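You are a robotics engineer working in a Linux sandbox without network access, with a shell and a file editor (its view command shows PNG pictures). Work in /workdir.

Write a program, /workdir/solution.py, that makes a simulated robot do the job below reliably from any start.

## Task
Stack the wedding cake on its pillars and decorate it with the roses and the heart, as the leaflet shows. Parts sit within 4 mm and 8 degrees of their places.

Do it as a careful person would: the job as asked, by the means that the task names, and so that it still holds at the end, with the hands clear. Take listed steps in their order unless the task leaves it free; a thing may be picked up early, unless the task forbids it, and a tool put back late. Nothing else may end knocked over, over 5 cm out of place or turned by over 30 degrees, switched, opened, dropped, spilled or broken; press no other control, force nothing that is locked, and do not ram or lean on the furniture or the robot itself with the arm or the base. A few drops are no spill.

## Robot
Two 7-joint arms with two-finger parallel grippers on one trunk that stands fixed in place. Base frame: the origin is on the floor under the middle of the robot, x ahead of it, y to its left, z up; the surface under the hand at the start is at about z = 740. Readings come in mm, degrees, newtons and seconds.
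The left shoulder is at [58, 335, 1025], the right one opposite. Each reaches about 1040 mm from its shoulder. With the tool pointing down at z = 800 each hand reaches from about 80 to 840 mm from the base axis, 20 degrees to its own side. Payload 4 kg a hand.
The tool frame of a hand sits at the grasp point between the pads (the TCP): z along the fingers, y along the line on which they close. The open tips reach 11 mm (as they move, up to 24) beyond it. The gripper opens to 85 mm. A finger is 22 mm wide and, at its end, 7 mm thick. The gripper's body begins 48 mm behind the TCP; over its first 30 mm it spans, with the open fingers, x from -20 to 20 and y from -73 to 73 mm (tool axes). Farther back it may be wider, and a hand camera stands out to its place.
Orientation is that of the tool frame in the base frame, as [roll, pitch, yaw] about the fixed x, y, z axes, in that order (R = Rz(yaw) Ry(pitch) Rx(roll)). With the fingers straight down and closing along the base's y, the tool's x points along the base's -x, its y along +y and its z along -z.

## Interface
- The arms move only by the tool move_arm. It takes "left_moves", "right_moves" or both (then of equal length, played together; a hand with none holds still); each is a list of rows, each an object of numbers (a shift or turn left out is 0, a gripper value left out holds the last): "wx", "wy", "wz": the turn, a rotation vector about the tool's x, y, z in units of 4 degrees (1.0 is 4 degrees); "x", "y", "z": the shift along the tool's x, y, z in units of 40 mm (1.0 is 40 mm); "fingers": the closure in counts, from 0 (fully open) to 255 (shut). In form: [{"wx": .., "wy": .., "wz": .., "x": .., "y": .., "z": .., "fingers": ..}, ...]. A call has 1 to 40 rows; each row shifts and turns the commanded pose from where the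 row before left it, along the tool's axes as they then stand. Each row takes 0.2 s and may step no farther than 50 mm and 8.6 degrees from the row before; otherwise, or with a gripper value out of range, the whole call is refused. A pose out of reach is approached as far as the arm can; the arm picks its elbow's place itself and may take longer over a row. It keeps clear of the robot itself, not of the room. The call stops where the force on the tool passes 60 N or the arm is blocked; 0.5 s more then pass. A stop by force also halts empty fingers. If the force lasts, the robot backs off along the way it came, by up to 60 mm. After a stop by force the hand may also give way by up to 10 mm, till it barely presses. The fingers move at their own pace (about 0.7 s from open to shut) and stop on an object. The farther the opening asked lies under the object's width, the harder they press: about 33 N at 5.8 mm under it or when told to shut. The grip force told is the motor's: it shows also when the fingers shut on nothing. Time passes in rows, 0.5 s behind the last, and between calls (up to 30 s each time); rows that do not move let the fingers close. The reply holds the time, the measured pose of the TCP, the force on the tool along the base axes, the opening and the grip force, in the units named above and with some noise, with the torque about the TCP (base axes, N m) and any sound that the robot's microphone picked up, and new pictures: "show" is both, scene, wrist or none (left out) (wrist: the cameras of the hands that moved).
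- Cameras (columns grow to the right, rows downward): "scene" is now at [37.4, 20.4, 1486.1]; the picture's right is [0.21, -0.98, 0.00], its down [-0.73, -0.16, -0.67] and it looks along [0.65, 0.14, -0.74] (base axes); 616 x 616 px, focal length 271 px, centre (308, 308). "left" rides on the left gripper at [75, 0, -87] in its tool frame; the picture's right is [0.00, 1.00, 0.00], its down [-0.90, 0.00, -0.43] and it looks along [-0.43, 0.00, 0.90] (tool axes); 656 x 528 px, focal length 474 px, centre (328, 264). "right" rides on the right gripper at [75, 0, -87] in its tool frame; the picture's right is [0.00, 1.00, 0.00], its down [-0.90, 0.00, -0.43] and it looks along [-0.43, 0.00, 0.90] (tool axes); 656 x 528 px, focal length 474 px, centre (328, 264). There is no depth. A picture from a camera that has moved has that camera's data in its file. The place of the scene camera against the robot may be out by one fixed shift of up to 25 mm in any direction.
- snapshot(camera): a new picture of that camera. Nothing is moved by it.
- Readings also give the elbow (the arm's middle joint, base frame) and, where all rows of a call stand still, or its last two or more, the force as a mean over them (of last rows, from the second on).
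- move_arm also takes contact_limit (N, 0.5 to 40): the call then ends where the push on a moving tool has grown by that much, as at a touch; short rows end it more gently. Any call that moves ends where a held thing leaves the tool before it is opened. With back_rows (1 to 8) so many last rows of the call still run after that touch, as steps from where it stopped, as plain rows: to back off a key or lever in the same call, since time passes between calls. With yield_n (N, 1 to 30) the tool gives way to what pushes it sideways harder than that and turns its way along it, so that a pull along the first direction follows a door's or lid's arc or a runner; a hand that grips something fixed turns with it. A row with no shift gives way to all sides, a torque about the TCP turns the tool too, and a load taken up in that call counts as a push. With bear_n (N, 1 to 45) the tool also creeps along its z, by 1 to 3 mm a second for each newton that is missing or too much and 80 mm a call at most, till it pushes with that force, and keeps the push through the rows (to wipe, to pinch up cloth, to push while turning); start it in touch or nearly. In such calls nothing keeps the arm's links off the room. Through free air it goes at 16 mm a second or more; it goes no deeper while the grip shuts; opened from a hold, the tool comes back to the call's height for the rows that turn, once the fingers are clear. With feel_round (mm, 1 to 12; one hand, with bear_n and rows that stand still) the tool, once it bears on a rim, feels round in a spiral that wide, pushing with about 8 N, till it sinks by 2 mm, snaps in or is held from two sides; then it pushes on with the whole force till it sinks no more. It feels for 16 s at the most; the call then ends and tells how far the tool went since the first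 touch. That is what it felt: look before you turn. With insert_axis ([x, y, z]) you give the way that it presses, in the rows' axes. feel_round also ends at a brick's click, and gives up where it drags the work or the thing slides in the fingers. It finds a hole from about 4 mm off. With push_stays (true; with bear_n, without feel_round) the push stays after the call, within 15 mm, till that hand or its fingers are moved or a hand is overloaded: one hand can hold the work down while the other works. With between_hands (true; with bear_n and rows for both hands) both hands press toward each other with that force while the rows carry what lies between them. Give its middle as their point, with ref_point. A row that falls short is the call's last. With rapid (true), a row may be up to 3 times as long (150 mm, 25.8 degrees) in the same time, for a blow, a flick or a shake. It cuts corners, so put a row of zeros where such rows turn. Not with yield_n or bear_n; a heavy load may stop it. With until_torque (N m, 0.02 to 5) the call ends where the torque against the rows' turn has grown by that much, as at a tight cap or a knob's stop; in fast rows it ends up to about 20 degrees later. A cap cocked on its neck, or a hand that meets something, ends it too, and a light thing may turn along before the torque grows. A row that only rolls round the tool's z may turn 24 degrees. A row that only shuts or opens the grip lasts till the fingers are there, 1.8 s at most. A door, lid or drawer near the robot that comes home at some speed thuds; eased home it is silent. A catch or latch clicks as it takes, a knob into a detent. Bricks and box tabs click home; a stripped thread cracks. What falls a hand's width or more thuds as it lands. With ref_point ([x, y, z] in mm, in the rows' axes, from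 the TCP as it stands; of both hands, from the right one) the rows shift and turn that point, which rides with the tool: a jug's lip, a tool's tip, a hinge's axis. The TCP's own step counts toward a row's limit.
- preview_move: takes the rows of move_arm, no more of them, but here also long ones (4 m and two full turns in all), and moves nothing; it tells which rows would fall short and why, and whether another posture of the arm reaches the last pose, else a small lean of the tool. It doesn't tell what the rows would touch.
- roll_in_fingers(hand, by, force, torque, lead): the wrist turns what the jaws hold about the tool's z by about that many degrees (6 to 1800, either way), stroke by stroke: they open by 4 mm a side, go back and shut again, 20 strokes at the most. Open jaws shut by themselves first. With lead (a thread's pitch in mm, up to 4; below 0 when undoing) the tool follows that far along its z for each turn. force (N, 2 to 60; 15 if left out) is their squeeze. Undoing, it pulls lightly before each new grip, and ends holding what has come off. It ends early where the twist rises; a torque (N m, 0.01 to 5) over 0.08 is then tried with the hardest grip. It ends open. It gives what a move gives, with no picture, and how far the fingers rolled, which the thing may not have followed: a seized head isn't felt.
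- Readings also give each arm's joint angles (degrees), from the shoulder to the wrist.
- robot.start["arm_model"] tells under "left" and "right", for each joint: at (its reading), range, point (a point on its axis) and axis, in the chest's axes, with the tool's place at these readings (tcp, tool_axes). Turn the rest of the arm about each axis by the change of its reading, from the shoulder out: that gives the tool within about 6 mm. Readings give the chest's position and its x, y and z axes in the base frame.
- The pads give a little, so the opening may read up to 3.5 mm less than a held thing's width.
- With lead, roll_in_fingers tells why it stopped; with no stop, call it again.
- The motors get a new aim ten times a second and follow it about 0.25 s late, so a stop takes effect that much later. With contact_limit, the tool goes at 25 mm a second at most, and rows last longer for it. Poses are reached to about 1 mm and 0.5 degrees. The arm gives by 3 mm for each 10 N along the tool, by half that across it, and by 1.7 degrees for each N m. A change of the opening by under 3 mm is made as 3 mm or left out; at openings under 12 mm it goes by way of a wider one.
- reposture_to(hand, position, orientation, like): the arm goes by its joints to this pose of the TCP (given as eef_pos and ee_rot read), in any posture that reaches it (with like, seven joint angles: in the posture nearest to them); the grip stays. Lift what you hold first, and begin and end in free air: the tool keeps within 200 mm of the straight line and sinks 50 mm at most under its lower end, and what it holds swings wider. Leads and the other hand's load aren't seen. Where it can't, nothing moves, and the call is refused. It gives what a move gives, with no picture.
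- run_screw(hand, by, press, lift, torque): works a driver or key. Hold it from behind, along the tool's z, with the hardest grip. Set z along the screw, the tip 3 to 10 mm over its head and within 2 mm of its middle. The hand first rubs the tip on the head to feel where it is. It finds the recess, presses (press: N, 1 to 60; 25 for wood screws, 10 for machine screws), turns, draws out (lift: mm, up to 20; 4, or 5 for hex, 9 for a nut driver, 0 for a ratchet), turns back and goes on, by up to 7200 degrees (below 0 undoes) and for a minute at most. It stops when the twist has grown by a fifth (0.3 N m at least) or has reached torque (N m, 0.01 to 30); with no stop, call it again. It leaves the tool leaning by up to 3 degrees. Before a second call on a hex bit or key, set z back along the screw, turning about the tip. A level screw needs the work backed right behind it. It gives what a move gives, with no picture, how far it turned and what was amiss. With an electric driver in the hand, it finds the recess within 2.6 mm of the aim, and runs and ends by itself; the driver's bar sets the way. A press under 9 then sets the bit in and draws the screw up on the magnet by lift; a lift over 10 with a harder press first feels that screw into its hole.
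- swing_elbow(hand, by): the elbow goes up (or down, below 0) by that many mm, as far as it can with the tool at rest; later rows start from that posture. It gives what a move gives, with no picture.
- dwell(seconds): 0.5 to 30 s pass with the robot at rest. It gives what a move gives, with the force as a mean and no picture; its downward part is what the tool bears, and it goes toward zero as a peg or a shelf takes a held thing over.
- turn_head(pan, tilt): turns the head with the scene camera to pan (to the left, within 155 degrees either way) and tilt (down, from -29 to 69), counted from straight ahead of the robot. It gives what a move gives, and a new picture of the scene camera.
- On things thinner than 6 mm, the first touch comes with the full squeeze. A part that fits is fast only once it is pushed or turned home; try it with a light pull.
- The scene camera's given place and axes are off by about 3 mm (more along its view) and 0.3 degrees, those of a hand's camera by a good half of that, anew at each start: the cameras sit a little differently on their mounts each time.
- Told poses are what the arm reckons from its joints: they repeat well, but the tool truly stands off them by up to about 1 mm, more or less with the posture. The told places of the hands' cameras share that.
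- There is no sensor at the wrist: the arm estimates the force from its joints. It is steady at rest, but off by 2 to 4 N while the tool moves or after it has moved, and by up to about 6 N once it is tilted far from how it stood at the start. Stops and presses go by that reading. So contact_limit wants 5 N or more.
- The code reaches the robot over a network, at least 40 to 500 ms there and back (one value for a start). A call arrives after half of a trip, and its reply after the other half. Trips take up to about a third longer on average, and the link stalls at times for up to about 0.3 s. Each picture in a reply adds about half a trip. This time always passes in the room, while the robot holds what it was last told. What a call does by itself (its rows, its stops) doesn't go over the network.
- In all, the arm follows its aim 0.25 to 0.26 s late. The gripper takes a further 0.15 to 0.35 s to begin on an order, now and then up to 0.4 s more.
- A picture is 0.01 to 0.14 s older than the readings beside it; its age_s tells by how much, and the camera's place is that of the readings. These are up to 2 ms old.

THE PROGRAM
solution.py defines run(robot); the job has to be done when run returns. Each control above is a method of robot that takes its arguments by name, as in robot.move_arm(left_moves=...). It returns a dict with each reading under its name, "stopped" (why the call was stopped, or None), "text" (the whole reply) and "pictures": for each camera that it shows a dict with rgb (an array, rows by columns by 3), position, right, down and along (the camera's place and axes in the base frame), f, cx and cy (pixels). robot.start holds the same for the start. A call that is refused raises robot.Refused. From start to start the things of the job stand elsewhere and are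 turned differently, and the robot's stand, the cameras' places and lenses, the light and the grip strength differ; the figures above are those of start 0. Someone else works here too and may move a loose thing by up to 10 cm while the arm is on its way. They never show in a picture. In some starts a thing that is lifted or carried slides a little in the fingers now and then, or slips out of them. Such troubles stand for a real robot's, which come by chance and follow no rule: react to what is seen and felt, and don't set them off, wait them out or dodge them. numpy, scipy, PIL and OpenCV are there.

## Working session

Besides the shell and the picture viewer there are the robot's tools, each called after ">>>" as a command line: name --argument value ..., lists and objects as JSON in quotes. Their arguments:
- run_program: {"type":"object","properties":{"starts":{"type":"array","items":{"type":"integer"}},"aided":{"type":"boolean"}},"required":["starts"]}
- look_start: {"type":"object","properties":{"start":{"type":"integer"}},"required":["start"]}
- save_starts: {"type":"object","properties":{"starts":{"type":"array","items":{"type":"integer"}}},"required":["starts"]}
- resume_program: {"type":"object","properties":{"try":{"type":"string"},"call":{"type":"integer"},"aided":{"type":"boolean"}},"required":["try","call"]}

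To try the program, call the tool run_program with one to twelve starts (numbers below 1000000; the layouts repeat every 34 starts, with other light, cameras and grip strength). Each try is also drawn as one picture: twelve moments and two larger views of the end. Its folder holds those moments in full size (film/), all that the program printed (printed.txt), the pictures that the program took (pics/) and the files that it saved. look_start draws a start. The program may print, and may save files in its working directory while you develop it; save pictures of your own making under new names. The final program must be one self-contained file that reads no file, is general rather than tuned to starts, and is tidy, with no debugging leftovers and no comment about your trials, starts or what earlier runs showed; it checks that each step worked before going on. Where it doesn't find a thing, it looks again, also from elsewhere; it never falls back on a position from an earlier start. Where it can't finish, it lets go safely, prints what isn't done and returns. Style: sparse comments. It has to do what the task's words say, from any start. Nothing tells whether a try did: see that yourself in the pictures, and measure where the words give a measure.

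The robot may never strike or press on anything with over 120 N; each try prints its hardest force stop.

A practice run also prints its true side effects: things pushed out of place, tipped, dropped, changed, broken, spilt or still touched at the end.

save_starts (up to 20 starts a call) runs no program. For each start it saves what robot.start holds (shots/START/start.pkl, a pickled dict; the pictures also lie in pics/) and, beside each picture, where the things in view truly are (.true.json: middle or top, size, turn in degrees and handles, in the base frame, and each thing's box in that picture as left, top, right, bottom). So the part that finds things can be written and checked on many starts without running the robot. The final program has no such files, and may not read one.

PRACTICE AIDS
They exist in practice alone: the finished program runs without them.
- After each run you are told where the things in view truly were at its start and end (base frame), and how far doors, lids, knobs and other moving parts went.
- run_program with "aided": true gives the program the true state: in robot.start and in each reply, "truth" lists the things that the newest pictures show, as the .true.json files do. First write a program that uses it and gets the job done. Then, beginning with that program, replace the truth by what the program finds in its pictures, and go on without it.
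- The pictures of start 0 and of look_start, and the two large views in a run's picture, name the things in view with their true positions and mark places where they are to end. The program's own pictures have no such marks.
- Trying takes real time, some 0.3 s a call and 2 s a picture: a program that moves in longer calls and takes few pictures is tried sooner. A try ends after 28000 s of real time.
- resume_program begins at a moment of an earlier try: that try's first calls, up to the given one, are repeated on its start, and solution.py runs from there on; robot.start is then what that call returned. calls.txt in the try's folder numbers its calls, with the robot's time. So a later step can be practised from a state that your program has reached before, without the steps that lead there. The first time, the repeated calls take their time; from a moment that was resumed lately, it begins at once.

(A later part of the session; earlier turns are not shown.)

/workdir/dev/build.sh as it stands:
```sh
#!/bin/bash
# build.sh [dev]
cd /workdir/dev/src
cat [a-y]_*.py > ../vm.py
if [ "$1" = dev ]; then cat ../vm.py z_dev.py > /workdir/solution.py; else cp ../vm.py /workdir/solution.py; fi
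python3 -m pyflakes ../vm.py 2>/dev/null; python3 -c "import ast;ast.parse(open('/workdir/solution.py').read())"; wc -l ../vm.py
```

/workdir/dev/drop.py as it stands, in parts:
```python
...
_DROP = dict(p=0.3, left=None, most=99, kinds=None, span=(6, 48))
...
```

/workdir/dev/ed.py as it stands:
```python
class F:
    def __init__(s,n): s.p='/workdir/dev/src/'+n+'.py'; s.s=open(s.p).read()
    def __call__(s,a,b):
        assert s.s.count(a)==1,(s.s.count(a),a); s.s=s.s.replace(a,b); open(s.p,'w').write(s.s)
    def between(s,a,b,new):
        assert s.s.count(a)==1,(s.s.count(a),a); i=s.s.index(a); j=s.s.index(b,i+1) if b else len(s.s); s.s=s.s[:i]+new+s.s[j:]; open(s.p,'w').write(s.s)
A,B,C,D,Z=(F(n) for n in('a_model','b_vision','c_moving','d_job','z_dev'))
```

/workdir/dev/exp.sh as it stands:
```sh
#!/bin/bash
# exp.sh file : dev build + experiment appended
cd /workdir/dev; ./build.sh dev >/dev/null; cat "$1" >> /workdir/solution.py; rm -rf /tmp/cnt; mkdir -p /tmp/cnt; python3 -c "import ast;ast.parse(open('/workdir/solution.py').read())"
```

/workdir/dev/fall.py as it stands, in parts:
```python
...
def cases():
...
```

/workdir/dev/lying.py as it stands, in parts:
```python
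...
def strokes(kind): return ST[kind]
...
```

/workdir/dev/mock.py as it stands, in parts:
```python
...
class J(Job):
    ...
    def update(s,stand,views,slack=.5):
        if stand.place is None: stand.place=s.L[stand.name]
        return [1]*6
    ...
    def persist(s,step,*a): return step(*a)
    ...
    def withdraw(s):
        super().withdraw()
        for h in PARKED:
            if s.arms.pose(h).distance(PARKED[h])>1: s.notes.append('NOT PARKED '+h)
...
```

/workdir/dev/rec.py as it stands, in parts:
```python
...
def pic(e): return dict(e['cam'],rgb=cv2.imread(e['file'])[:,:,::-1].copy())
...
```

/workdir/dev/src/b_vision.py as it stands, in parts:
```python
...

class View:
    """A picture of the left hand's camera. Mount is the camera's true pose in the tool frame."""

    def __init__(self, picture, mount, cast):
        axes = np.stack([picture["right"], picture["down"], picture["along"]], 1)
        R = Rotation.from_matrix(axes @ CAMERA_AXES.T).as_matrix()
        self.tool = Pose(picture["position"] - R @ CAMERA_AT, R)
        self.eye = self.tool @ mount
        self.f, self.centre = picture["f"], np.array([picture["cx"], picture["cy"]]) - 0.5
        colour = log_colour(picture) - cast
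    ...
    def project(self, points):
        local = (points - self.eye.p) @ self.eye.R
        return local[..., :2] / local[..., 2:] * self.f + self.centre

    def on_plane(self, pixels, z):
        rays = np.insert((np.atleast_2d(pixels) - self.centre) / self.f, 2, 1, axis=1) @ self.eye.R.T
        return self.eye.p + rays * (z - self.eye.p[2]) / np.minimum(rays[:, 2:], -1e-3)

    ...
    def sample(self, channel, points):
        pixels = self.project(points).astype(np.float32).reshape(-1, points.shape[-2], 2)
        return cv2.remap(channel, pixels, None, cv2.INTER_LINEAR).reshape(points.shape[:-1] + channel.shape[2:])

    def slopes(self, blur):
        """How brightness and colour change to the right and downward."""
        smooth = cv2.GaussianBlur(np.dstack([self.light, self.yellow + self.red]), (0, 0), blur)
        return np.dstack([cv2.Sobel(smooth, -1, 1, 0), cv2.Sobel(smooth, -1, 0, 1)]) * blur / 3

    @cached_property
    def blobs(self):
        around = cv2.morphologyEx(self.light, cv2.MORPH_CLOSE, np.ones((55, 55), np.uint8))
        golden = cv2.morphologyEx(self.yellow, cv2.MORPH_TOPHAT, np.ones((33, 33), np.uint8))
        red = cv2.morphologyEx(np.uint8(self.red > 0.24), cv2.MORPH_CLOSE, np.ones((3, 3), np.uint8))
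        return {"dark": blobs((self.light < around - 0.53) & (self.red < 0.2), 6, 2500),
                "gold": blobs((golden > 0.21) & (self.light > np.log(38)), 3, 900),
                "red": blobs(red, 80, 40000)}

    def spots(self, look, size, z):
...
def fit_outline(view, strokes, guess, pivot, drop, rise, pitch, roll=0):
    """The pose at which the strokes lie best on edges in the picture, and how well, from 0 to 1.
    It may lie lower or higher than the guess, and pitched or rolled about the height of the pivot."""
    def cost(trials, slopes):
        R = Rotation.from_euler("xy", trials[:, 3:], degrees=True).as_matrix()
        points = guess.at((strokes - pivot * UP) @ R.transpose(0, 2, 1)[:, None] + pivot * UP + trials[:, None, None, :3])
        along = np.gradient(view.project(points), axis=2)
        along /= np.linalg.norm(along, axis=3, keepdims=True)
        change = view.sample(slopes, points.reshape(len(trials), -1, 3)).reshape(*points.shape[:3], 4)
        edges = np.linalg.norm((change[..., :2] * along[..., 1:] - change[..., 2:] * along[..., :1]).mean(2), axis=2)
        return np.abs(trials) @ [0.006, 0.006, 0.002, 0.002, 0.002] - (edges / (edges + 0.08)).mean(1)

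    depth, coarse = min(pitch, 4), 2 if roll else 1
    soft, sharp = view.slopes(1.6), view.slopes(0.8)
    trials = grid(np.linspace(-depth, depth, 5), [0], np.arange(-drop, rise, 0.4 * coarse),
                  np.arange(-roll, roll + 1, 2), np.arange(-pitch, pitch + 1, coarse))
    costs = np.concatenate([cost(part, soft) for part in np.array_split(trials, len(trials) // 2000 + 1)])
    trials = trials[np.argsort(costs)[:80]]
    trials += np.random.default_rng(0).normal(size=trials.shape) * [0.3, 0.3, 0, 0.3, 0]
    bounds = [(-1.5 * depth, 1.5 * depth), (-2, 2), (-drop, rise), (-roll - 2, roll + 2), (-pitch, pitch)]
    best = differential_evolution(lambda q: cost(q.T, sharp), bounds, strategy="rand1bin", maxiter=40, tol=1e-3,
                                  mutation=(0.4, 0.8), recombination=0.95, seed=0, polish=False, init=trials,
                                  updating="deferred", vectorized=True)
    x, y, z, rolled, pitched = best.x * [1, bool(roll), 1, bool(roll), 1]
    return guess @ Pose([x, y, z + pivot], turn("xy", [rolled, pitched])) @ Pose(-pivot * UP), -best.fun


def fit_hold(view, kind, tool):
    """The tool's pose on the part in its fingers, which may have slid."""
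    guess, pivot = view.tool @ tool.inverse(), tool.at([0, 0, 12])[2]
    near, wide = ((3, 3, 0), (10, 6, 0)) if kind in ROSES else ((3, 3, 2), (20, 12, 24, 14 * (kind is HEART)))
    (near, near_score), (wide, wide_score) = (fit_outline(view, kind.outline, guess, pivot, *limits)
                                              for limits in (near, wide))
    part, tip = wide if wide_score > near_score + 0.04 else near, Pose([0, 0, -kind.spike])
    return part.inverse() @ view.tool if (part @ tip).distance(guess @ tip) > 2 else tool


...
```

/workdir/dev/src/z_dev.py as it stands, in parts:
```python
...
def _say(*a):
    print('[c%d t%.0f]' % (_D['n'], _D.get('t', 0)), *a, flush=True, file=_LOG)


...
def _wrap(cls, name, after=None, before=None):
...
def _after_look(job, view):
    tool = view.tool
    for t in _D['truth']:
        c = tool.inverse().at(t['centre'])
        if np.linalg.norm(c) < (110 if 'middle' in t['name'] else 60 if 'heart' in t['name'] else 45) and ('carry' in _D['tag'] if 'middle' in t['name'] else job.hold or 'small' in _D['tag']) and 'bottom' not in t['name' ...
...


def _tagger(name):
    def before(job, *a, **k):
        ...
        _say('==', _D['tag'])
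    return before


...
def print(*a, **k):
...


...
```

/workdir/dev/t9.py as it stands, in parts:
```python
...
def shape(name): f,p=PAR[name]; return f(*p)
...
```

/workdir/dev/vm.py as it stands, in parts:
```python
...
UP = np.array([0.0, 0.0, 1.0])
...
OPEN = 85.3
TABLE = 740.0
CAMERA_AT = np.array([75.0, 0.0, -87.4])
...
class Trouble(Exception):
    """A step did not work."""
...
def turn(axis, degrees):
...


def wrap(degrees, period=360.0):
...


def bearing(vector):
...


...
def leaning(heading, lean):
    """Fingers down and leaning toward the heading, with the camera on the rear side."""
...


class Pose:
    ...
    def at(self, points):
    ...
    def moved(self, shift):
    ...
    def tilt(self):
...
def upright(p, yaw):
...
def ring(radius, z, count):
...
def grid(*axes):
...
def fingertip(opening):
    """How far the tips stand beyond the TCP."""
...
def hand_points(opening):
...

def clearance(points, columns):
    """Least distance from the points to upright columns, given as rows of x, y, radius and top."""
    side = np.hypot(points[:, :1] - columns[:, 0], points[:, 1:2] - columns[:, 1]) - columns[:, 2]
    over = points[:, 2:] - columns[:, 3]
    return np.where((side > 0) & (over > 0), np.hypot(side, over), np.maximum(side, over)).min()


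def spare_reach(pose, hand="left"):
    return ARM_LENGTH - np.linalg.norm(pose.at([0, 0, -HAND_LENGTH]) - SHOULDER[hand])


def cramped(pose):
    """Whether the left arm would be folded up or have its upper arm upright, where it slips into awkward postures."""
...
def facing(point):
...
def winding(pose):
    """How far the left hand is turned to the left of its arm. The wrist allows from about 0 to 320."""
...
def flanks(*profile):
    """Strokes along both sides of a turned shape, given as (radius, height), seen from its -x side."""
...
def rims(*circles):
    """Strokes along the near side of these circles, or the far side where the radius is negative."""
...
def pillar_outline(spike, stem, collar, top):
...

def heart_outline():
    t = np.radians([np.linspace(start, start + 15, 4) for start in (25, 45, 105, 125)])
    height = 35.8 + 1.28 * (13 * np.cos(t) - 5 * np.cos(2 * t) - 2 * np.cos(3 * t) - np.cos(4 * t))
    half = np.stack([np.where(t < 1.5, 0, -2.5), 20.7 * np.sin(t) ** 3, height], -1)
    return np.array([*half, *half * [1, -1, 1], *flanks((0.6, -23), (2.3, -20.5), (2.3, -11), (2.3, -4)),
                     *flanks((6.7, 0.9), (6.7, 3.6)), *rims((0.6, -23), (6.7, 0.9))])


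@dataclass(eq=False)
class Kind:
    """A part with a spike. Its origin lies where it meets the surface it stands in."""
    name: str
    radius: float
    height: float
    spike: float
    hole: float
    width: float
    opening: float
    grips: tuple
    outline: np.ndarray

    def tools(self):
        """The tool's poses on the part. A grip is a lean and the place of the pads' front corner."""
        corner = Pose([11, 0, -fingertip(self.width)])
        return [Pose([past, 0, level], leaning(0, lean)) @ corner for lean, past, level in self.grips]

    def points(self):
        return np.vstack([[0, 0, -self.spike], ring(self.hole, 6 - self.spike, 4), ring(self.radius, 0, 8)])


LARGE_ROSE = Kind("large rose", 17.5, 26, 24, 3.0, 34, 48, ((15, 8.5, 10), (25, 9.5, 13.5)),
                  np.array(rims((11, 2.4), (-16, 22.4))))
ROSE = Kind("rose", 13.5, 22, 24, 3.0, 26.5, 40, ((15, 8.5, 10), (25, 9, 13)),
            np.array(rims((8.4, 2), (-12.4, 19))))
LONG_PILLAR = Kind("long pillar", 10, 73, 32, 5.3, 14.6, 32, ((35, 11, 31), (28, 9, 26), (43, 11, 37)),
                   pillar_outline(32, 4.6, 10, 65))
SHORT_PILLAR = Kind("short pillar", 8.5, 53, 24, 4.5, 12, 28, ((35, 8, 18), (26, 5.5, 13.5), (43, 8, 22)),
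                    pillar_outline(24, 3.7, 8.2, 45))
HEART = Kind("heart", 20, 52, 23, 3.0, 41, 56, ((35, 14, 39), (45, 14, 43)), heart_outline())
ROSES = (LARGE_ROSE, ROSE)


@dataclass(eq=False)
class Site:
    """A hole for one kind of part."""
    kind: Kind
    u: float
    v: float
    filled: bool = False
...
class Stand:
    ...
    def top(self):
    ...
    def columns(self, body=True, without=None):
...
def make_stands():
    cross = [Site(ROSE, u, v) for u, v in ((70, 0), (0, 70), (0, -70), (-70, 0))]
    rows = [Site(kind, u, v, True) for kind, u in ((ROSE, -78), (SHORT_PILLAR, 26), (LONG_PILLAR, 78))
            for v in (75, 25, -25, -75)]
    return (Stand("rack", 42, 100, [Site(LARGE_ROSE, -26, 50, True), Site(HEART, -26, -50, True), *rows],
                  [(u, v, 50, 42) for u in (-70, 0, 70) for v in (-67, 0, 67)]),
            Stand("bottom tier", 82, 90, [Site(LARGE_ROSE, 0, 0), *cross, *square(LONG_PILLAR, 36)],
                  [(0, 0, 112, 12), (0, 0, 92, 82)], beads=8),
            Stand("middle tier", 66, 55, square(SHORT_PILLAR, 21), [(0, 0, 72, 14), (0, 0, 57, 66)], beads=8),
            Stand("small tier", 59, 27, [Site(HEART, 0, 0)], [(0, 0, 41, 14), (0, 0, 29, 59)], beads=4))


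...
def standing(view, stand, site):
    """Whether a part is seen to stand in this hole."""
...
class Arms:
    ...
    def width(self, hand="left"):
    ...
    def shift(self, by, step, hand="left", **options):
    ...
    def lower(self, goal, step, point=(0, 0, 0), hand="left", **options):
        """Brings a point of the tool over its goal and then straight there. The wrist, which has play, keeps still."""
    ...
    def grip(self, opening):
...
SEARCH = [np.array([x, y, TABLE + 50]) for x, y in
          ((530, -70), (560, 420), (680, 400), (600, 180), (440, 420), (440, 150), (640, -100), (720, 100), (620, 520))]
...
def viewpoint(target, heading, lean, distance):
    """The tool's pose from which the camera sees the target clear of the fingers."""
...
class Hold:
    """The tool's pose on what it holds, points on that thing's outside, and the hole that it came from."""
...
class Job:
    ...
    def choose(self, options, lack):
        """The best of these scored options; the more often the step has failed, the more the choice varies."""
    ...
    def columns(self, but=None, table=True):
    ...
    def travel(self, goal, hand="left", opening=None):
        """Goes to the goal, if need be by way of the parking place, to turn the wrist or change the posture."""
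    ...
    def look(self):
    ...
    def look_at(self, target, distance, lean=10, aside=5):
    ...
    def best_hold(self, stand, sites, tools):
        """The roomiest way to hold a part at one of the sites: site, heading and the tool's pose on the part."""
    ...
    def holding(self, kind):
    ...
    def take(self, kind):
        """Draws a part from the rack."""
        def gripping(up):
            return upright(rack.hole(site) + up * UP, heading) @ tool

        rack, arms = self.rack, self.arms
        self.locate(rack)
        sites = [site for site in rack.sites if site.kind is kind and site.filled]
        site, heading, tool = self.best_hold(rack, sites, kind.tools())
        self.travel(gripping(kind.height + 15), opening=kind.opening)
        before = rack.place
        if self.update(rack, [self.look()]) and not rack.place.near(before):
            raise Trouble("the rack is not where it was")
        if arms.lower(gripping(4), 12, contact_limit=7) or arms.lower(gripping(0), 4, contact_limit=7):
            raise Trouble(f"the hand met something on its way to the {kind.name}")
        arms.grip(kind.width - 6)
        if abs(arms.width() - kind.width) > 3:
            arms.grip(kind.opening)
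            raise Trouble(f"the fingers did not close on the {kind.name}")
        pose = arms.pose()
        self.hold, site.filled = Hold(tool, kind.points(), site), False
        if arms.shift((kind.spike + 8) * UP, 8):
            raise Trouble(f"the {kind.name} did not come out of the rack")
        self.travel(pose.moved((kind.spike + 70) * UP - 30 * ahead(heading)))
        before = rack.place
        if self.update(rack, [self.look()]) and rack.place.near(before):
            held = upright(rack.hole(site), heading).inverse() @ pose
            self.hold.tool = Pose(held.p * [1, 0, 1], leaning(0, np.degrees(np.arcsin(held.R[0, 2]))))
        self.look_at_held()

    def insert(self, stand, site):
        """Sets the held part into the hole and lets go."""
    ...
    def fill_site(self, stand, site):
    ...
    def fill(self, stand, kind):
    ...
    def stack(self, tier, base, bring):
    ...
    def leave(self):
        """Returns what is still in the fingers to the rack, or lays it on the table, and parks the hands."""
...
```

```bash
cd /workdir/dev; rm -rf src_v4; cp -r src src_v4; python3 - <<'E'
from ed import *
A.between('def clearance(points, columns):','def spare_reach','''def distances(points, columns):
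    """How far each point is from the nearest of the upright columns, given as rows of x, y, radius and top."""
    side = np.hypot(points[:, :1] - columns[:, 0], points[:, 1:2] - columns[:, 1]) - columns[:, 2]
    over = points[:, 2:] - columns[:, 3]
    return np.where((side > 0) & (over > 0), np.hypot(side, over), np.maximum(side, over)).min(1)


def clearance(points, columns):
    return distances(points, columns).min()


''')
A('''def heart_outline():''','''def pillar_shading(spike, stem, shaft, collar, top):
    """Where a pillar's bright middle gives way to its shaded flanks."""
    return np.array(flanks((1.3, -spike), (stem, 4.5 - spike), (stem, -spike / 2), (stem, -5))
                    + flanks((collar, 0.3), (collar, 3.3)) + flanks((shaft, 8), (shaft, top / 2), (shaft, top - 8))
                    + flanks((collar, top - 2.7), (collar, top + 0.2))) * [1, 0.75, 1]


def on_spike(*profile):
    return np.array(flanks((1, -24), (2.3, -20), (2.3, -12), (2.3, -4)) + flanks(*profile))


def heart_outline():''')
A.between('''@dataclass(eq=False)
class Kind:''','ROSES = (','''@dataclass(eq=False)
class Kind:
    """A part with a spike. Its origin lies where it meets the surface it stands in.
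    The outline shows when it is in the fingers, the profile when it lies."""
    name: str
    radius: float
    height: float
    spike: float
    hole: float
    width: float
    opening: float
    grips: tuple
    outline: np.ndarray
    profile: np.ndarray

    def tool(self, lean, past, level):
        """The tool's pose on the part for a grip: a lean and the place of the pads' front corner."""
        return Pose([past, 0, level], leaning(0, lean)) @ Pose([11 - 22 * (lean > 90), 0, -fingertip(self.width)])

    def points(self):
        return np.vstack([[0, 0, -self.spike], ring(self.hole, 6 - self.spike, 4), ring(self.radius, 0, 8)])

    @property
    def middle(self):
        return self.grips[1][2]

    @property
    def lying_height(self):
        return 4 if self is HEART else self.radius


LARGE_ROSE = Kind("large rose", 17.5, 26, 24, 3.0, 34, 48, ((15, 8.5, 10), (25, 9.5, 13.5)),
                  np.array(rims((11, 2.4), (-16, 22.4))), on_spike((11, 3.5), (15.5, 8.5), (17.3, 15), (17, 22)))
ROSE = Kind("rose", 13.5, 22, 24, 3.0, 26.5, 40, ((15, 8.5, 10), (25, 9, 13)),
            np.array(rims((8.4, 2), (-12.4, 19))), on_spike((8.5, 3), (12, 7.5), (13.3, 13), (13, 19)))
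LONG_PILLAR = Kind("long pillar", 10, 73, 32, 5.3, 14.6, 32, ((35, 11, 31), (28, 9, 26), (43, 11, 37)),
                   pillar_outline(32, 4.6, 10, 65), pillar_shading(32, 4.6, 7.3, 10, 65))
SHORT_PILLAR = Kind("short pillar", 8.5, 53, 24, 4.5, 12, 28, ((35, 8, 18), (26, 5.5, 13.5), (43, 8, 22)),
                    pillar_outline(24, 3.7, 8.2, 45), pillar_shading(24, 3.7, 6, 8.2, 45))
HEART = Kind("heart", 20, 52, 23, 3.0, 41, 56, ((35, 14, 39), (45, 14, 43)),
             heart_outline(), on_spike((3, 18), (12, 27), (19, 35), (20.7, 42), (17, 49), (10, 51)))
''')
A('''[(u, v, 50, 42) for u in (-70, 0, 70) for v in (-67, 0, 67)]),''','''[(42 * u, 41 * v, 30, 42) for u, v in product(range(-2, 3), repeat=2)]),''')
D('self.best_hold(rack, sites, kind.tools())','self.best_hold(rack, sites, [kind.tool(*grip) for grip in kind.grips])')

B.between('    def slopes(self, blur):','    @cached_property','')
B('''class View:
''','''def slopes(channels, blur):
    """How the channels of a picture change to the right and downward."""
    smooth = cv2.GaussianBlur(channels, (0, 0), blur)
    return np.dstack([cv2.Sobel(smooth, -1, 1, 0), cv2.Sobel(smooth, -1, 0, 1)]) * blur / 3


def best_trial(cost, bounds, trials):
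    """Improves on the trials, which are rows, and returns the best one and its cost."""
    best = differential_evolution(lambda q: cost(q.T), bounds, strategy="rand1bin", maxiter=40, tol=1e-3,
                                  mutation=(0.4, 0.8), recombination=0.95, seed=0, polish=False, init=trials,
                                  updating="deferred", vectorized=True)
    return best.x, best.fun


class View:
''')
B('''    @cached_property
    def blobs''','''    def across(self, changes, strokes):
        """How steeply the picture changes across each point of the strokes of several trials, and how steeply in all."""
        along = np.gradient(self.project(strokes), axis=2)
        along /= np.linalg.norm(along, axis=3, keepdims=True)
        change = self.sample(changes, strokes.reshape(len(strokes), -1, 3)).reshape(*strokes.shape[:3], 2, -1)
        return change[..., 1, :] * along[..., :1] - change[..., 0, :] * along[..., 1:], np.linalg.norm(change, axis=3)

    @cached_property
    def blobs''')
B.between('    def cost(trials, slopes):','        return np.abs(trials)','''    def cost(trials, changes):
        R = Rotation.from_euler("xy", trials[:, 3:], degrees=True).as_matrix()
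        points = guess.at((strokes - pivot * UP) @ R.transpose(0, 2, 1)[:, None] + pivot * UP + trials[:, None, None, :3])
        edges = np.linalg.norm(view.across(changes, points)[0].mean(2), axis=2)
''')
B('soft, sharp = view.slopes(1.6), view.slopes(0.8)','soft, sharp = (slopes(np.dstack([view.light, view.yellow + view.red]), blur) for blur in (1.6, 0.8))')
B.between('    best = differential_evolution(lambda q: cost(q.T, sharp)','def fit_hold','''    best, least = best_trial(lambda q: cost(q, sharp), bounds, trials)
    x, y, z, rolled, pitched = best * [1, bool(roll), 1, bool(roll), 1]
    return guess @ Pose([x, y, z + pivot], turn("xy", [rolled, pitched])) @ Pose(-pivot * UP), -least


''')
open('src/b_vision.py','a').write('''

# A fallen part. A trial is a row of x, y and z of its middle, the heading of its top, and its tilt.

def lying_axes(trials, sight=-UP):
    z = Rotation.from_euler("yz", trials[:, [4, 3]], degrees=True).apply(UP)
    y = np.cross(z, sight)
    y /= np.linalg.norm(y, axis=1, keepdims=True)
    return np.stack([np.cross(y, z), y, z], 1)


def lying(kind, trial):
    """The pose of the part, with its x downward."""
    return Pose(trial[:3], lying_axes(np.array([trial]))[0].T) @ Pose(-kind.middle * UP)


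def likeness(view, kind, blur):
    """A function that tells how well the picture shows the part at each trial, up to 1."""
    def score(trials):
        axes = lying_axes(trials, -UP if kind is HEART else trials[:, :3] - view.eye.p)
        inward, steep = view.across(changes, trials[:, None, None, :3] + (kind.profile - kind.middle * UP) @ axes[:, None])
        sides = (inward / (steep + 0.03)).mean((2, 3)).reshape(len(trials), -1, 2) * [1, -1]
        return (sides.min(2) + sides.mean(2)).mean(1) / 2

    changes = slopes(view.yellow if kind is HEART else view.light + (kind in ROSES) * 4 * view.red.clip(0.05, 0.4), blur)
    return score


def resting(view, pixel, height, columns):
    """The point behind the pixel that is so high over the table or a stand, unless something known hides it."""
    ray = view.on_plane(pixel, TABLE + height + np.arange(300, -3, -2.0)[:, None])
    ray = ray[:np.argmax(distances(ray - height * UP, columns[columns[:, 2] > 25]) < 0.5) + 1]
    if clearance(ray, columns) > 0 and 300 < ray[-1, 0] < 830 and -280 < ray[-1, 1] < 600:
        return ray[-1]


def hints(view, kind, columns):
    """Sets of trials, one at each patch of the part's colour or, for a pillar, at each straight edge."""
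    if kind in (*ROSES, HEART):
        depth = cv2.distanceTransform(np.uint8(view.yellow > 0.5 if kind is HEART else view.red > 0.24), cv2.DIST_L2, 5)
        depth = cv2.GaussianBlur(depth, (0, 0), 2)
        for y, x in np.argwhere((depth > 5) & (depth == cv2.dilate(depth, np.ones((25, 25))))):
            if (point := resting(view, np.array([x, y]), kind.lying_height, columns)) is not None:
                yield point, grid(np.arange(-4, 7, 2), [-2, 0, 2], [0], np.arange(0, 360, 5), [90, 70, 40])
    else:
        contrast = (view.light - cv2.medianBlur(np.uint8(view.light * 40), 31) / 40) * 300 + 128
        for ends in cv2.createLineSegmentDetector().detect(np.uint8(contrast.clip(0, 255)))[0].reshape(-1, 2, 2):
            if (point := resting(view, ends.mean(0), kind.lying_height, columns)) is not None:
                edge = np.subtract(*view.on_plane(ends, point[2]))
                if 0.25 < np.linalg.norm(edge) / kind.height < 1:
                    headings = [bearing(edge), bearing(-edge)]
                    yield point, grid(np.arange(-18, 19, 3), np.arange(-7.5, 8, 1.5), [0], headings, [90])


def sightings(view, kind, columns):
    """What looks somewhat like the fallen part, as scores and trials."""
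    score, found = likeness(view, kind, 1.2), []
    for point, trials in hints(view, kind, columns):
        trials[:, :3] = point + Rotation.from_euler("z", trials[:, 3:4], degrees=True).apply(trials[:, :3])
        scores = score(trials)
        found.append((scores.max(), trials[scores.argmax()]))
    return found


def distinct(found):
    """The trials of the sightings, best first and one to a place."""
    kept = []
    for _, trial in sorted(found, key=lambda sighting: -sighting[0]):
        if all(np.linalg.norm(trial[:3] - other[:3]) > 20 for other in kept):
            kept.append(trial)
    return kept


def fit_lying(views, kind, trial):
    """The trial near this one that fits all views best, and its score."""
    chance = np.random.default_rng(0)
    for blur, span in ((3.5, [12, 12, 16, 20, 30]), (1.2, [3, 3, 3, 5, 8])):
        scores = [likeness(view, kind, blur) for view in views]
        trial, cost = best_trial(lambda q: -np.mean([score(q) for score in scores], axis=0),
                                 np.c_[trial - span, trial + span], trial + chance.normal(0, 0.35, (100, 5)) * span)
    return -cost, trial
''')
E
./build.sh; cat > t19.py <<'E'
from fall import *
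import time
def cols(c): return np.array([x for s in c['stands'] for x in s.columns()]+[(0,0,5000,TABLE)])
for i,c in enumerate(cases()):
    t0=time.time(); V=[View(pic(e),e['mount'],c['cast']) for e in c['E']]; k=c['kind']
    S=[s for v in V for s in sightings(v,k,cols(c))]; K=distinct(S)[:5]; t1=time.time()
    ok=lambda t: any(np.linalg.norm(t[:2]-u['centre'][:2])<25 for u in c['truth'])
    sc=lambda t: max(s for s,u in S if u is t)
    o=[]
    for t in K:
        s,u=fit_lying(V,k,t); o.append('%.2f>%.2f%s'%(sc(t),s,'*' if ok(t) else ' '))
    print(i,'%-13s'%k.name,*o,len(c['truth']),'%.1f %.1f'%(t1-t0,time.time()-t1),flush=True)
E
time python3 t19.py
```

```text
1365 ../vm.py
0 rose          1 0.1 0.0
1 rose          0.71>0.51* 0.67>0.63* 2 0.2 0.4
2 long pillar   0.71>0.54* 0.54>0.56  0.48>0.51  0.46>0.43  0.43>0.53  1 1.2 1.1
3 short pillar  0.77>0.75* 0.69>0.44  0.57>0.68  0.56>0.58  0.54>0.53  1 1.5 1.0
4 short pillar  0.88>0.89* 0.80>0.76* 0.77>0.59  0.63>0.41  0.60>0.73  2 1.8 1.0
5 heart         0.74>0.90  0 0.1 0.2
6 rose          0.87>0.82* 1 0.1 0.2
7 rose          0.87>0.85* 0.86>0.75* 2 0.2 0.4
8 long pillar   0.83>0.84* 0.61>0.62* 0.45>0.44  0.43>0.32  0.37>0.28  1 0.9 1.0
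9 long pillar   0.83>0.83* 0.62>0.35  0.58>0.58* 0.54>0.51  0.48>0.51  2 0.9 1.1
10 short pillar  0.86>0.83* 0.62>0.67  0.57>0.41  0.56>0.41  0.55>0.59  1 1.4 1.2
11 short pillar  0.86>0.73* 0.75>0.77* 0.61>0.32  0.52>0.71  0.51>0.59  2 1.8 1.3
12 heart         0.72>0.68  0.28>0.17  0 0.2 0.5
13 rose          0.84>0.78* 1 0.1 0.2
14 rose          0.86>0.64* 0.83>0.69* 2 0.2 0.4
15 short pillar  0.84>0.84* 0.71>0.55  0.59>0.43  0.59>0.43  0.59>0.61  1 1.5 1.1
16 short pillar  0.81>0.41* 0.64>0.51  0.64>0.64  0.57>0.44* 0.57>0.37  2 1.8 1.2
17 heart         0.35>0.27  0 0.1 0.3
18 large rose    0.50>0.48* 1 0.1 0.2
19 long pillar   0.81>0.54* 0.49>0.48* 0.44>0.30  0.42>0.32  0.39>0.34  1 1.4 1.0
20 long pillar   0.83>0.43* 0.75>0.69* 0.60>0.34* 0.56>0.39  0.45>0.27  2 1.2 1.2
21 short pillar  0.74>0.71* 0.63>0.32  0.61>0.33  0.53>0.67  0.53>0.60  1 1.5 1.1
22 short pillar  0.73>0.42* 0.65>0.51* 0.64>0.36  0.63>0.36  0.62>0.38  2 1.4 1.0
23 heart         0.37>0.26  0 0.1 0.2
24 rose          0.73>0.58  0 0.1 0.2
25 long pillar   0.77>0.84* 0.63>0.40  0.60>0.66  0.48>0.35  0.47>0.31  1 1.2 1.2
26 short pillar  0.81>0.45  0.71>0.67* 0.51>0.57  0.50>0.64  0.50>0.72  1 1.6 1.0
27 short pillar  0.77>0.80* 0.70>0.76  0.69>0.60* 0.62>0.49  0.57>0.40  2 1.7 1.0
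28 heart         0.72>0.90  0 0.2 0.2
29 rose          0.79>0.81* 1 0.1 0.2
30 long pillar   0.77>0.47* 0.60>0.38  0.54>0.43  0.52>0.31  0.48>0.37  1 1.0 1.1
31 short pillar  0.59>0.68  0.57>0.59* 0.56>0.65  0.54>0.38  0.54>0.66  1 1.7 1.2
32 short pillar  0.72>0.70* 0.54>0.74  0.52>0.70  0.51>0.66  0.50>0.58  2 1.5 1.0
33 heart         0.75>0.49  0 0.1 0.2
real	0m55.166s
user	0m54.730s
sys	0m0.485s
```

```bash
cd /workdir/dev; python3 - <<'E'
from ed import *
D('''    home: Site = None

''','''    home: Site = None
    crosswise: bool = False

''')
D.between('    def trace(self, stand, site):','    def fill(self','''    def fill_site(self, stand, site):
        if self.hold and not self.holding(site.kind):
            self.trace(stand, site)
        if not site.filled:
            if not self.hold:
                self.take(site.kind)
            if self.hold.crosswise:
                self.regrip(site.kind)
            self.insert(stand, site)

''')
D('''    # The tiers
''','''    # A part that has left the fingers

    def trace(self, stand, site):
        """Looks for the part in its hole and where it came from, or else all over the table, and picks it up."""
        kind, found = site.kind, []
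        for owner, hole in ((stand, site), (self.rack, self.hold.home)):
            target = owner.hole(hole) + kind.height / 2 * UP
            hole.filled = any(standing(self.look_at(target, 220, 30, aside), owner, hole) for aside in (5, 25, 45))
            if hole.filled:
                self.hold = None
                return
        self.arms.grip(OPEN)
        for spot in SEARCH:
            with suppress(Trouble):
                found += sightings(self.look_at(spot, 360, 0, 5 + self.failures % 3 * 50), kind, self.columns())
        for trial in distinct(found)[:4]:
            if part := self.examine(kind, trial):
                return self.pick_up(kind, part)
        raise Trouble(f"the {kind.name} is lost")

    def examine(self, kind, trial):
        """The pose of the fallen part, if close views from several sides show it near the trial."""
        point, columns, views = trial[:3], self.columns(), []
        around = [viewpoint(point, facing(point) + aside, lean, distance)
                  for aside, (lean, distance) in product(range(10, 300, 20), ((-8, 210), (-22, 300)))]
        for pose in around:
            sight = np.linspace(pose.at(CAMERA_AT), point + 12 * UP, 30)
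            if (spare_reach(pose) > 10 and not cramped(pose) and clearance(sight, columns) > 5
                    and all(abs(wrap(pose.yaw - view.tool.yaw)) > 55 for view in views) and len(views) < 4):
                with suppress(Trouble):
                    if clearance(pose.at(hand_points(OPEN)), columns) > 15:
                        self.travel(pose)
                        views.append(self.look())
        found = [(score, other) for view in views for score, other in sightings(view, kind, columns)
                 if np.linalg.norm(other[:3] - point) < 30]
        trials = [other for _, other in sorted(found, key=lambda sighting: -sighting[0])[:4]]
        score, trial = max((fit_lying(views, kind, other) for other in trials), key=lambda fit: fit[0], default=(0, 0))
        return lying(kind, trial) if len(views) > 1 and score > 0.62 else None

    def pick_up(self, kind, part):
        """Takes a part that lies, if there is room with a grip that serves to set it in, or else crosswise."""
        arms, columns, options = self.arms, self.columns(), []
        opening = kind.width + 10
        points = np.vstack([hand_points(opening), hand_points(kind.width)])
        levels = (kind.middle,) if kind in (*ROSES, HEART) else (12, kind.height / 2, kind.height - 18)
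        grips = [(*grip, False) for grip in kind.grips]
        grips += [(lean, 8, level + 11 * np.sign(lean - 90.5), True) for lean, level in product((65, 90, 115), levels)]
        for (lean, past, level, crosswise), spin in product(grips, [0] if kind is HEART else range(-180, 180, 15)):
            for flip, depth in product((0, 180) if crosswise else (0,), np.arange(past, 0, -1.5)):
                tool = kind.tool(lean, depth, level) @ upright([0, 0, 0], flip)
                pose = part @ upright([0, 0, 0], spin) @ tool
                if (pose.R[2, 2] < -0.4 and 5 < winding(pose) < 305 and not cramped(pose)
                        and spare_reach(pose.moved(70 * UP)) > 5 and clearance(pose.at(points), columns) > 1.2):
                    room = clearance(pose.at(points), columns[:-1] - [0, 0, 0, 6])
                    score = depth / 2 + min(room, 7) - 4 * crosswise - 12 * abs(pose.R[2, 1]) - pose.R[2, 2]
                    options.append((score, (pose, tool, crosswise)))
        pose, tool, crosswise = self.choose(options, f"there is no room for the hand at the fallen {kind.name}")
        self.travel(pose.moved(60 * UP), opening=opening)
        if arms.lower(pose.moved(6 * UP), 8, contact_limit=7) or arms.lower(pose, 2, contact_limit=6):
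            raise Trouble(f"the hand met something on its way to the fallen {kind.name}")
        arms.grip(kind.width - 6)
        self.hold = Hold(tool, np.vstack([kind.points(), ring(kind.radius, kind.height, 8)]), self.hold.home, crosswise)
        if not self.holding(kind):
            arms.grip(opening)
            raise Trouble(f"the fingers did not close on the fallen {kind.name}")
        arms.shift(70 * UP, 10)

    def lay_down(self, kind):
        """Lays the held part on the open table, turned so that it can be taken well, and returns it as a trial."""
        columns, options = self.columns(table=False), []
        for spot, aside in product(grid([380, 430], range(0, 500, 50), [TABLE + kind.lying_height]), (70, 100)):
            trial = np.r_[spot, facing(spot) + aside, 90]
            poses = [lying(kind, trial) @ tool for tool in (self.hold.tool, kind.tool(*kind.grips[1]))]
            if all(5 < winding(pose) < 305 and spare_reach(pose) > 15 and not cramped(pose) for pose in poses):
                room = min(clearance(pose.at(hand_points(OPEN)), columns) for pose in poses)
                options.append((min(room, 90) / 10 - np.linalg.norm(spot - self.arms.pose().p) / 300, (trial, poses[0])))
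        trial, pose = self.choose(options, f"there is no room to lay the {kind.name} down")
        self.travel(pose.moved(40 * UP))
        self.arms.lower(pose.moved(1.5 * UP), 4, contact_limit=6)
        self.arms.grip(kind.width + 8)
        self.arms.shift(60 * UP, 10)
        return trial

    def regrip(self, kind):
        trial = self.lay_down(kind)
        self.arms.grip(OPEN)
        if part := self.examine(kind, trial):
            self.pick_up(kind, part)
        if not part or self.hold.crosswise:
            raise Trouble(f"the {kind.name} is not yet held so that it can be set in")

    # The tiers
''')
E
./build.sh; python3 - <<'E'
import sys; sys.path.insert(0,'/workdir/dev')
from vm import *
np.set_printoptions(precision=1,suppress=True)
k=LONG_PILLAR
for lean in (35,65,90,115):
    t=k.tool(lean,8,30+11*np.sign(lean-90.5)); f=fingertip(k.width)
    print(lean,t.at([[11,0,f],[-11,0,f]]).tolist())
E
```

```text
1449 ../vm.py
35 [[-10.021344974357824, 0.0, 6.381318400276985], [8.0, 0.0, 19.0]]
65 [[-1.2976017582953858, 0.0, -0.9387713148063028], [8.0, 0.0, 19.0]]
90 [[7.999999999999993, 0.0, -3.0], [8.0, 0.0, 19.0]]
115 [[8.0, 0.0, 41.0], [-1.2976017582953858, 0.0, 60.9387713148063]]
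```

```bash
cd /workdir/dev; python3 - <<'E'
from ed import *
D('np.sign(lean - 90.5)','np.sign(91 - lean)')
Z('''def _after_look(job, view):
''','''def _after_look(job, view):
    _D['log'][-1]['extra'] = dict(columns=job.columns(), trial=_D.get('trial'), cast=job.cast)
''')
Z('''_run = run
''','''_TN = {'large rose': 'large sugar rose', 'rose': 'sugar rose', 'heart': 'heart topper'}


def _before_examine(job, kind, trial):
    _D['trial'], _D['tag'] = trial, 'examine ' + kind.name


def _after_examine(job, part, kind, trial):
    T = [(t['centre'], t['tilt'], t['yaw']) for t in _D['truth'] if t['name'] == _TN.get(kind.name, kind.name) and np.linalg.norm(t['centre'] - trial[:3]) < 45]
    c = part and part.at([0, 0, (kind.height - kind.spike) / 2])
    _say('EXAMINED', kind.name, trial, 'scores', _D.pop('fits', []), part and '%s tilt %.0f head %.0f' % (c, part.tilt, bearing(part.R[:, 2])), 'truth', T)
    _D['trial'] = None


_fit_lying = fit_lying


def fit_lying(*a):
    r = _fit_lying(*a)
    _D.setdefault('fits', []).append(round(float(r[0]), 2))
    return r


_wrap(Job, 'examine', _after_examine, _before_examine)
_wrap(Job, 'pick_up', lambda job, r, *a: _say('PICKED crosswise', job.hold.crosswise, 'tool', job.hold.tool.p, 'w', job.arms.width()), _tagger('pick_up'))
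_wrap(Job, 'lay_down', before=_tagger('lay_down'))
_run = run
''')
E
cp drop.py e6.py; cat >> e6.py <<'E'


def _exp(robot):
    global TRIES
    TRIES = 4
    _DROP.update(p=1, span=(6, 40))
    job = Job(robot)
    job.persist(job.survey)
    B, M, S = job.bottom, job.middle, job.small
    for stand, site in [(B, B.sites[0]), (B, B.sites[1]), (B, B.sites[5]), (M, M.sites[0]), (S, S.sites[0])]:
        try:
            job.persist(job.fill_site, stand, site)
            print('DONE', site.kind.name)
        except job.troubles as t:
            print('FAILED', site.kind.name, t)
            job.withdraw(); job.arms.grip(OPEN); job.hold = None
    job.leave()
_run = _exp
E
./exp.sh e6.py; python3 mock.py 0 1 2
```

```text
0 ok calls 360 rows 2226 pics 144 cpu 8 | push [586. 409.]->[448. 350.]; carry b90 sw0 z887 
1 ok calls 361 rows 2251 pics 144 cpu 8 | push [572. 417.]->[411. 383.]; carry b95 sw-9 z887 
2 ok calls 361 rows 2252 pics 144 cpu 8 | push [579. 436.]->[396. 369.]; carry b70 sw23 z887 
```

>>> run_program --starts '[2,5,9,14]' --aided true

```text
start 2: the program ran to its end; ended at 643 s after 542 calls; force stops 0; side effects: wed long0 on the floor; picture: runs/036_start2/film.png
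truly, at the start (base frame, mm): bottom cake tier middle [616.0, 196.0, 781.0], turned -88.0 degrees; middle cake tier middle [579.0, 436.0, 773.0], turned -111.0 degrees; small cake tier middle [734.0, 411.0, 769.0], turned -79.0 degrees; long pillar middle [718.0, 5.0, 802.0], turned -97.0 degrees; short pillar middle [666.0, 11.0, 796.0], turned -97.0 degrees; sugar rose middle [563.0, 24.0, 781.0], turned -97.0 degrees; long pillar middle [712.0, -45.0, 802.0], turned -97.0 degrees; short pillar middle [660.0, -39.0, 796.0], turned -97.0 degrees; sugar rose middle [557.0, -26.0, 781.0], turned -97.0 degrees; long pillar middle [706.0, -94.0, 802.0], turned -97.0 degrees; short pillar middle [654.0, -88.0, 796.0], turned -97.0 degrees; sugar rose middle [551.0, -76.0, 781.0], turned -97.0 degrees; long pillar middle [700.0, -144.0, 802.0], turned -97.0 degrees; short pillar middle [648.0, -138.0, 796.0], turned -97.0 degrees; sugar rose middle [545.0, -125.0, 781.0], turned -97.0 degrees; large sugar rose middle [612.0, -8.0, 783.0], turned -97.0 degrees
truly, at the end (base frame, mm): bottom cake tier middle [616.0, 196.0, 781.0], turned -88.0 degrees; middle cake tier middle [579.0, 436.0, 773.0], turned -111.0 degrees; small cake tier middle [736.0, 411.0, 769.0], turned -79.0 degrees; long pillar middle [237.0, -391.0, 10.0], turned -147.0 degrees; short pillar middle [617.0, 522.0, 748.0], turned -162.0 degrees; sugar rose middle [563.0, 24.0, 781.0], turned -97.0 degrees; long pillar middle [712.0, -45.0, 802.0], turned -97.0 degrees; short pillar middle [660.0, -39.0, 796.0], turned -97.0 degrees; sugar rose middle [557.0, -26.0, 781.0], turned -97.0 degrees; long pillar middle [706.0, -94.0, 802.0], turned -97.0 degrees; short pillar middle [654.0, -88.0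, 796.0], turned -97.0 degrees; sugar rose middle [551.0, -76.0, 781.0], turned -97.0 degrees; long pillar middle [700.0, -144.0, 802.0], turned -97.0 degrees; short pillar middle [648.0, -138.0, 796.0], turned -97.0 degrees; sugar rose middle [685.0, 197.0, 821.0], turned -127.0 degrees; large sugar rose middle [616.0, 197.0, 823.0], turned -80.0 degrees
DONE large rose
DONE rose
Trying again: the left hand did not get there (the held thing left the tool).
DONE long pillar
Trying again: the left hand did not get there (the held thing left the tool).
Trying again: the short pillar is lost.
Trying again: the short pillar is lost.
FAILED short pillar the short pillar is lost
DONE heart
insert small tier 0,0

start 5: the program ran to its end; ended at 1268 s after 840 calls; force stops 0; side effects: none; picture: runs/036_start5/film.png
truly, at the start (base frame, mm): bottom cake tier middle [654.0, 169.0, 781.0], turned -89.0 degrees; middle cake tier middle [541.0, 410.0, 773.0], turned -97.0 degrees; small cake tier middle [714.0, 353.0, 769.0], turned -90.0 degrees; long pillar middle [663.0, -20.0, 802.0], turned -93.0 degrees; short pillar middle [611.0, -18.0, 796.0], turned -93.0 degrees; sugar rose middle [508.0, -13.0, 781.0], turned -93.0 degrees; long pillar middle [661.0, -70.0, 802.0], turned -93.0 degrees; short pillar middle [609.0, -68.0, 796.0], turned -93.0 degrees; sugar rose middle [505.0, -63.0, 781.0], turned -93.0 degrees; long pillar middle [659.0, -120.0, 802.0], turned -93.0 degrees; short pillar middle [607.0, -118.0, 796.0], turned -93.0 degrees; sugar rose middle [503.0, -113.0, 781.0], turned -93.0 degrees; long pillar middle [656.0, -170.0, 802.0], turned -93.0 degrees; short pillar middle [604.0, -168.0, 796.0], turned -93.0 degrees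; sugar rose middle [501.0, -163.0, 781.0], turned -93.0 degrees; large sugar rose middle [558.0, -41.0, 783.0], turned -93.0 degrees
truly, at the end (base frame, mm): bottom cake tier middle [654.0, 169.0, 781.0], turned -89.0 degrees; middle cake tier middle [542.0, 410.0, 773.0], turned -97.0 degrees; small cake tier middle [714.0, 353.0, 769.0], turned -90.0 degrees; long pillar middle [639.0, 136.0, 830.0], turned -89.0 degrees; short pillar middle [565.0, 429.0, 821.0], turned -54.0 degrees; sugar rose middle [724.0, 170.0, 821.0], turned -62.0 degrees; long pillar middle [661.0, -70.0, 802.0], turned -93.0 degrees; short pillar middle [609.0, -68.0, 796.0], turned -93.0 degrees; sugar rose middle [505.0, -63.0, 781.0], turned -93.0 degrees; long pillar middle [659.0, -120.0, 802.0], turned -93.0 degrees; short pillar middle [607.0, -118.0, 796.0], turned -93.0 degrees; sugar rose middle [503.0, -113.0, 781.0], turned -93.0 degrees; long pillar middle [656.0, -170.0, 802.0], turned -93.0 degrees; short pillar middle [604.0, -168.0, 796.0], turned -93.0 degrees; sugar rose middle [501.0, -163.0, 781.0], turned -93.0 degrees; large sugar rose middle [394.0, 428.0, 752.0], turned 37.0 degrees
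Trying again: the left hand did not get there (the held thing left the tool).
Trying again: the large rose is not yet held so that it can be set in.
Trying again: the large rose is lost.
FAILED large rose the large rose is lost
DONE rose
Trying again: the left hand did not get there (the held thing left the tool).
Trying again: the long pillar is lost.
Trying again: the long pillar is lost.
FAILED long pillar the long pillar is lost
DONE short pillar
DONE heart
insert small tier 0,0

start 9: the program ran to its end; ended at 1113 s after 1044 calls; force stops 0; side effects: wed short0 on the floor; picture: runs/036_start9/film.png
truly, at the start (base frame, mm): bottom cake tier middle [652.0, 185.0, 781.0], turned -79.0 degrees; middle cake tier middle [589.0, 445.0, 773.0], turned -86.0 degrees; small cake tier middle [738.0, 374.0, 769.0], turned -93.0 degrees; long pillar middle [713.0, -11.0, 802.0], turned -92.0 degrees; short pillar middle [661.0, -10.0, 796.0], turned -92.0 degrees; sugar rose middle [557.0, -7.0, 781.0], turned -92.0 degrees; long pillar middle [712.0, -61.0, 802.0], turned -92.0 degrees; short pillar middle [660.0, -60.0, 796.0], turned -92.0 degrees; sugar rose middle [556.0, -57.0, 781.0], turned -92.0 degrees; long pillar middle [711.0, -111.0, 802.0], turned -92.0 degrees; short pillar middle [659.0, -110.0, 796.0], turned -92.0 degrees; sugar rose middle [555.0, -107.0, 781.0], turned -92.0 degrees; long pillar middle [709.0, -161.0, 802.0], turned -92.0 degrees; short pillar middle [657.0, -160.0, 796.0], turned -92.0 degrees; sugar rose middle [553.0, -157.0, 781.0], turned -92.0 degrees; large sugar rose middle [609.0, -33.0, 783.0], turned -92.0 degrees
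truly, at the end (base frame, mm): bottom cake tier middle [652.0, 185.0, 781.0], turned -79.0 degrees; middle cake tier middle [589.0, 445.0, 773.0], turned -86.0 degrees; small cake tier middle [674.0, 350.0, 769.0], turned -91.0 degrees; long pillar middle [680.0, 227.0, 843.0], turned -84.0 degrees; short pillar middle [238.0, -487.0, 9.0], turned 115.0 degrees; sugar rose middle [721.0, 198.0, 821.0], turned -63.0 degrees; long pillar middle [712.0, -61.0, 802.0], turned -92.0 degrees; short pillar middle [660.0, -60.0, 796.0], turned -92.0 degrees; sugar rose middle [556.0, -57.0, 781.0], turned -92.0 degrees; long pillar middle [711.0, -111.0, 802.0], turned -92.0 degrees; short pillar middle [659.0, -110.0, 796.0], turned -92.0 degrees; sugar rose middle [555.0, -107.0, 781.0], turned -92.0 degrees; long pillar middle [709.0, -161.0, 802.0], turned -92.0 degrees; short pillar middle [657.0, -160.0, 796.0], turned -92.0 degrees; sugar rose middle [553.0, -157.0, 781.0], turned -92.0 degrees; large sugar rose middle [256.0, 118.0, 752.0], turned -90.0 degrees
Trying again: the left hand did not get there (the held thing left the tool).
Trying again: the large rose is lost.
Trying again: the large rose is lost.
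FAILED large rose the large rose is lost
DONE rose
DONE long pillar
Trying again: the left hand did not get there (the held thing left the tool).
Trying again: the short pillar is lost.
Trying again: the short pillar is lost.
FAILED short pillar the short pillar is lost
Trying again: the left hand did not get there (the held thing left the tool).
Trying again: the heart is lost.
Trying again: the heart is lost.
FAILED heart the heart is lost
examine heart

start 14: the program ran to its end; ended at 974 s after 929 calls; force stops 0; side effects: none; picture: runs/036_start14/film.png
truly, at the start (base frame, mm): bottom cake tier middle [664.0, 180.0, 781.0], turned -91.0 degrees; middle cake tier middle [585.0, 425.0, 773.0], turned -74.0 degrees; small cake tier middle [740.0, 399.0, 769.0], turned -83.0 degrees; long pillar middle [714.0, -46.0, 802.0], turned -97.0 degrees; short pillar middle [663.0, -40.0, 796.0], turned -97.0 degrees; sugar rose middle [559.0, -28.0, 781.0], turned -97.0 degrees; long pillar middle [708.0, -96.0, 802.0], turned -97.0 degrees; short pillar middle [657.0, -90.0, 796.0], turned -97.0 degrees; sugar rose middle [554.0, -77.0, 781.0], turned -97.0 degrees; long pillar middle [702.0, -146.0, 802.0], turned -97.0 degrees; short pillar middle [651.0, -139.0, 796.0], turned -97.0 degrees; sugar rose middle [548.0, -127.0, 781.0], turned -97.0 degrees; long pillar middle [696.0, -195.0, 802.0], turned -97.0 degrees; short pillar middle [645.0, -189.0, 796.0], turned -97.0 degrees; sugar rose middle [542.0, -177.0, 781.0], turned -97.0 degrees; large sugar rose middle [608.0, -59.0, 783.0], turned -97.0 degrees
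truly, at the end (base frame, mm): bottom cake tier middle [664.0, 180.0, 781.0], turned -91.0 degrees; middle cake tier middle [585.0, 425.0, 773.0], turned -74.0 degrees; small cake tier middle [740.0, 399.0, 769.0], turned -83.0 degrees; long pillar middle [830.0, -122.0, 750.0], turned -113.0 degrees; short pillar middle [599.0, 451.0, 821.0], turned -54.0 degrees; sugar rose middle [734.0, 179.0, 821.0], turned -69.0 degrees; long pillar middle [708.0, -96.0, 802.0], turned -97.0 degrees; short pillar middle [657.0, -90.0, 796.0], turned -97.0 degrees; sugar rose middle [554.0, -77.0, 781.0], turned -97.0 degrees; long pillar middle [702.0, -146.0, 802.0], turned -97.0 degrees; short pillar middle [651.0, -139.0, 796.0], turned -97.0 degrees; sugar rose middle [548.0, -127.0, 781.0], turned -97.0 degrees; long pillar middle [696.0, -195.0, 802.0], turned -97.0 degrees; short pillar middle [645.0, -189.0, 796.0], turned -97.0 degrees; sugar rose middle [542.0, -177.0, 781.0], turned -97.0 degrees; large sugar rose middle [649.0, 53.0, 765.0], turned -1.0 degrees
Trying again: the left hand did not get there (the held thing left the tool).
Trying again: the large rose is lost.
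Trying again: the large rose is lost.
FAILED large rose the large rose is lost
DONE rose
Trying again: the left hand did not get there (the held thing left the tool).
Trying again: the long pillar is lost.
Trying again: the long pillar is lost.
FAILED long pillar the long pillar is lost
DONE short pillar
Trying again: the left hand did not get there (the held thing left the tool).
Trying again: the heart is lost.
Trying again: the heart is lost.
FAILED heart the heart is lost
examine heart
```

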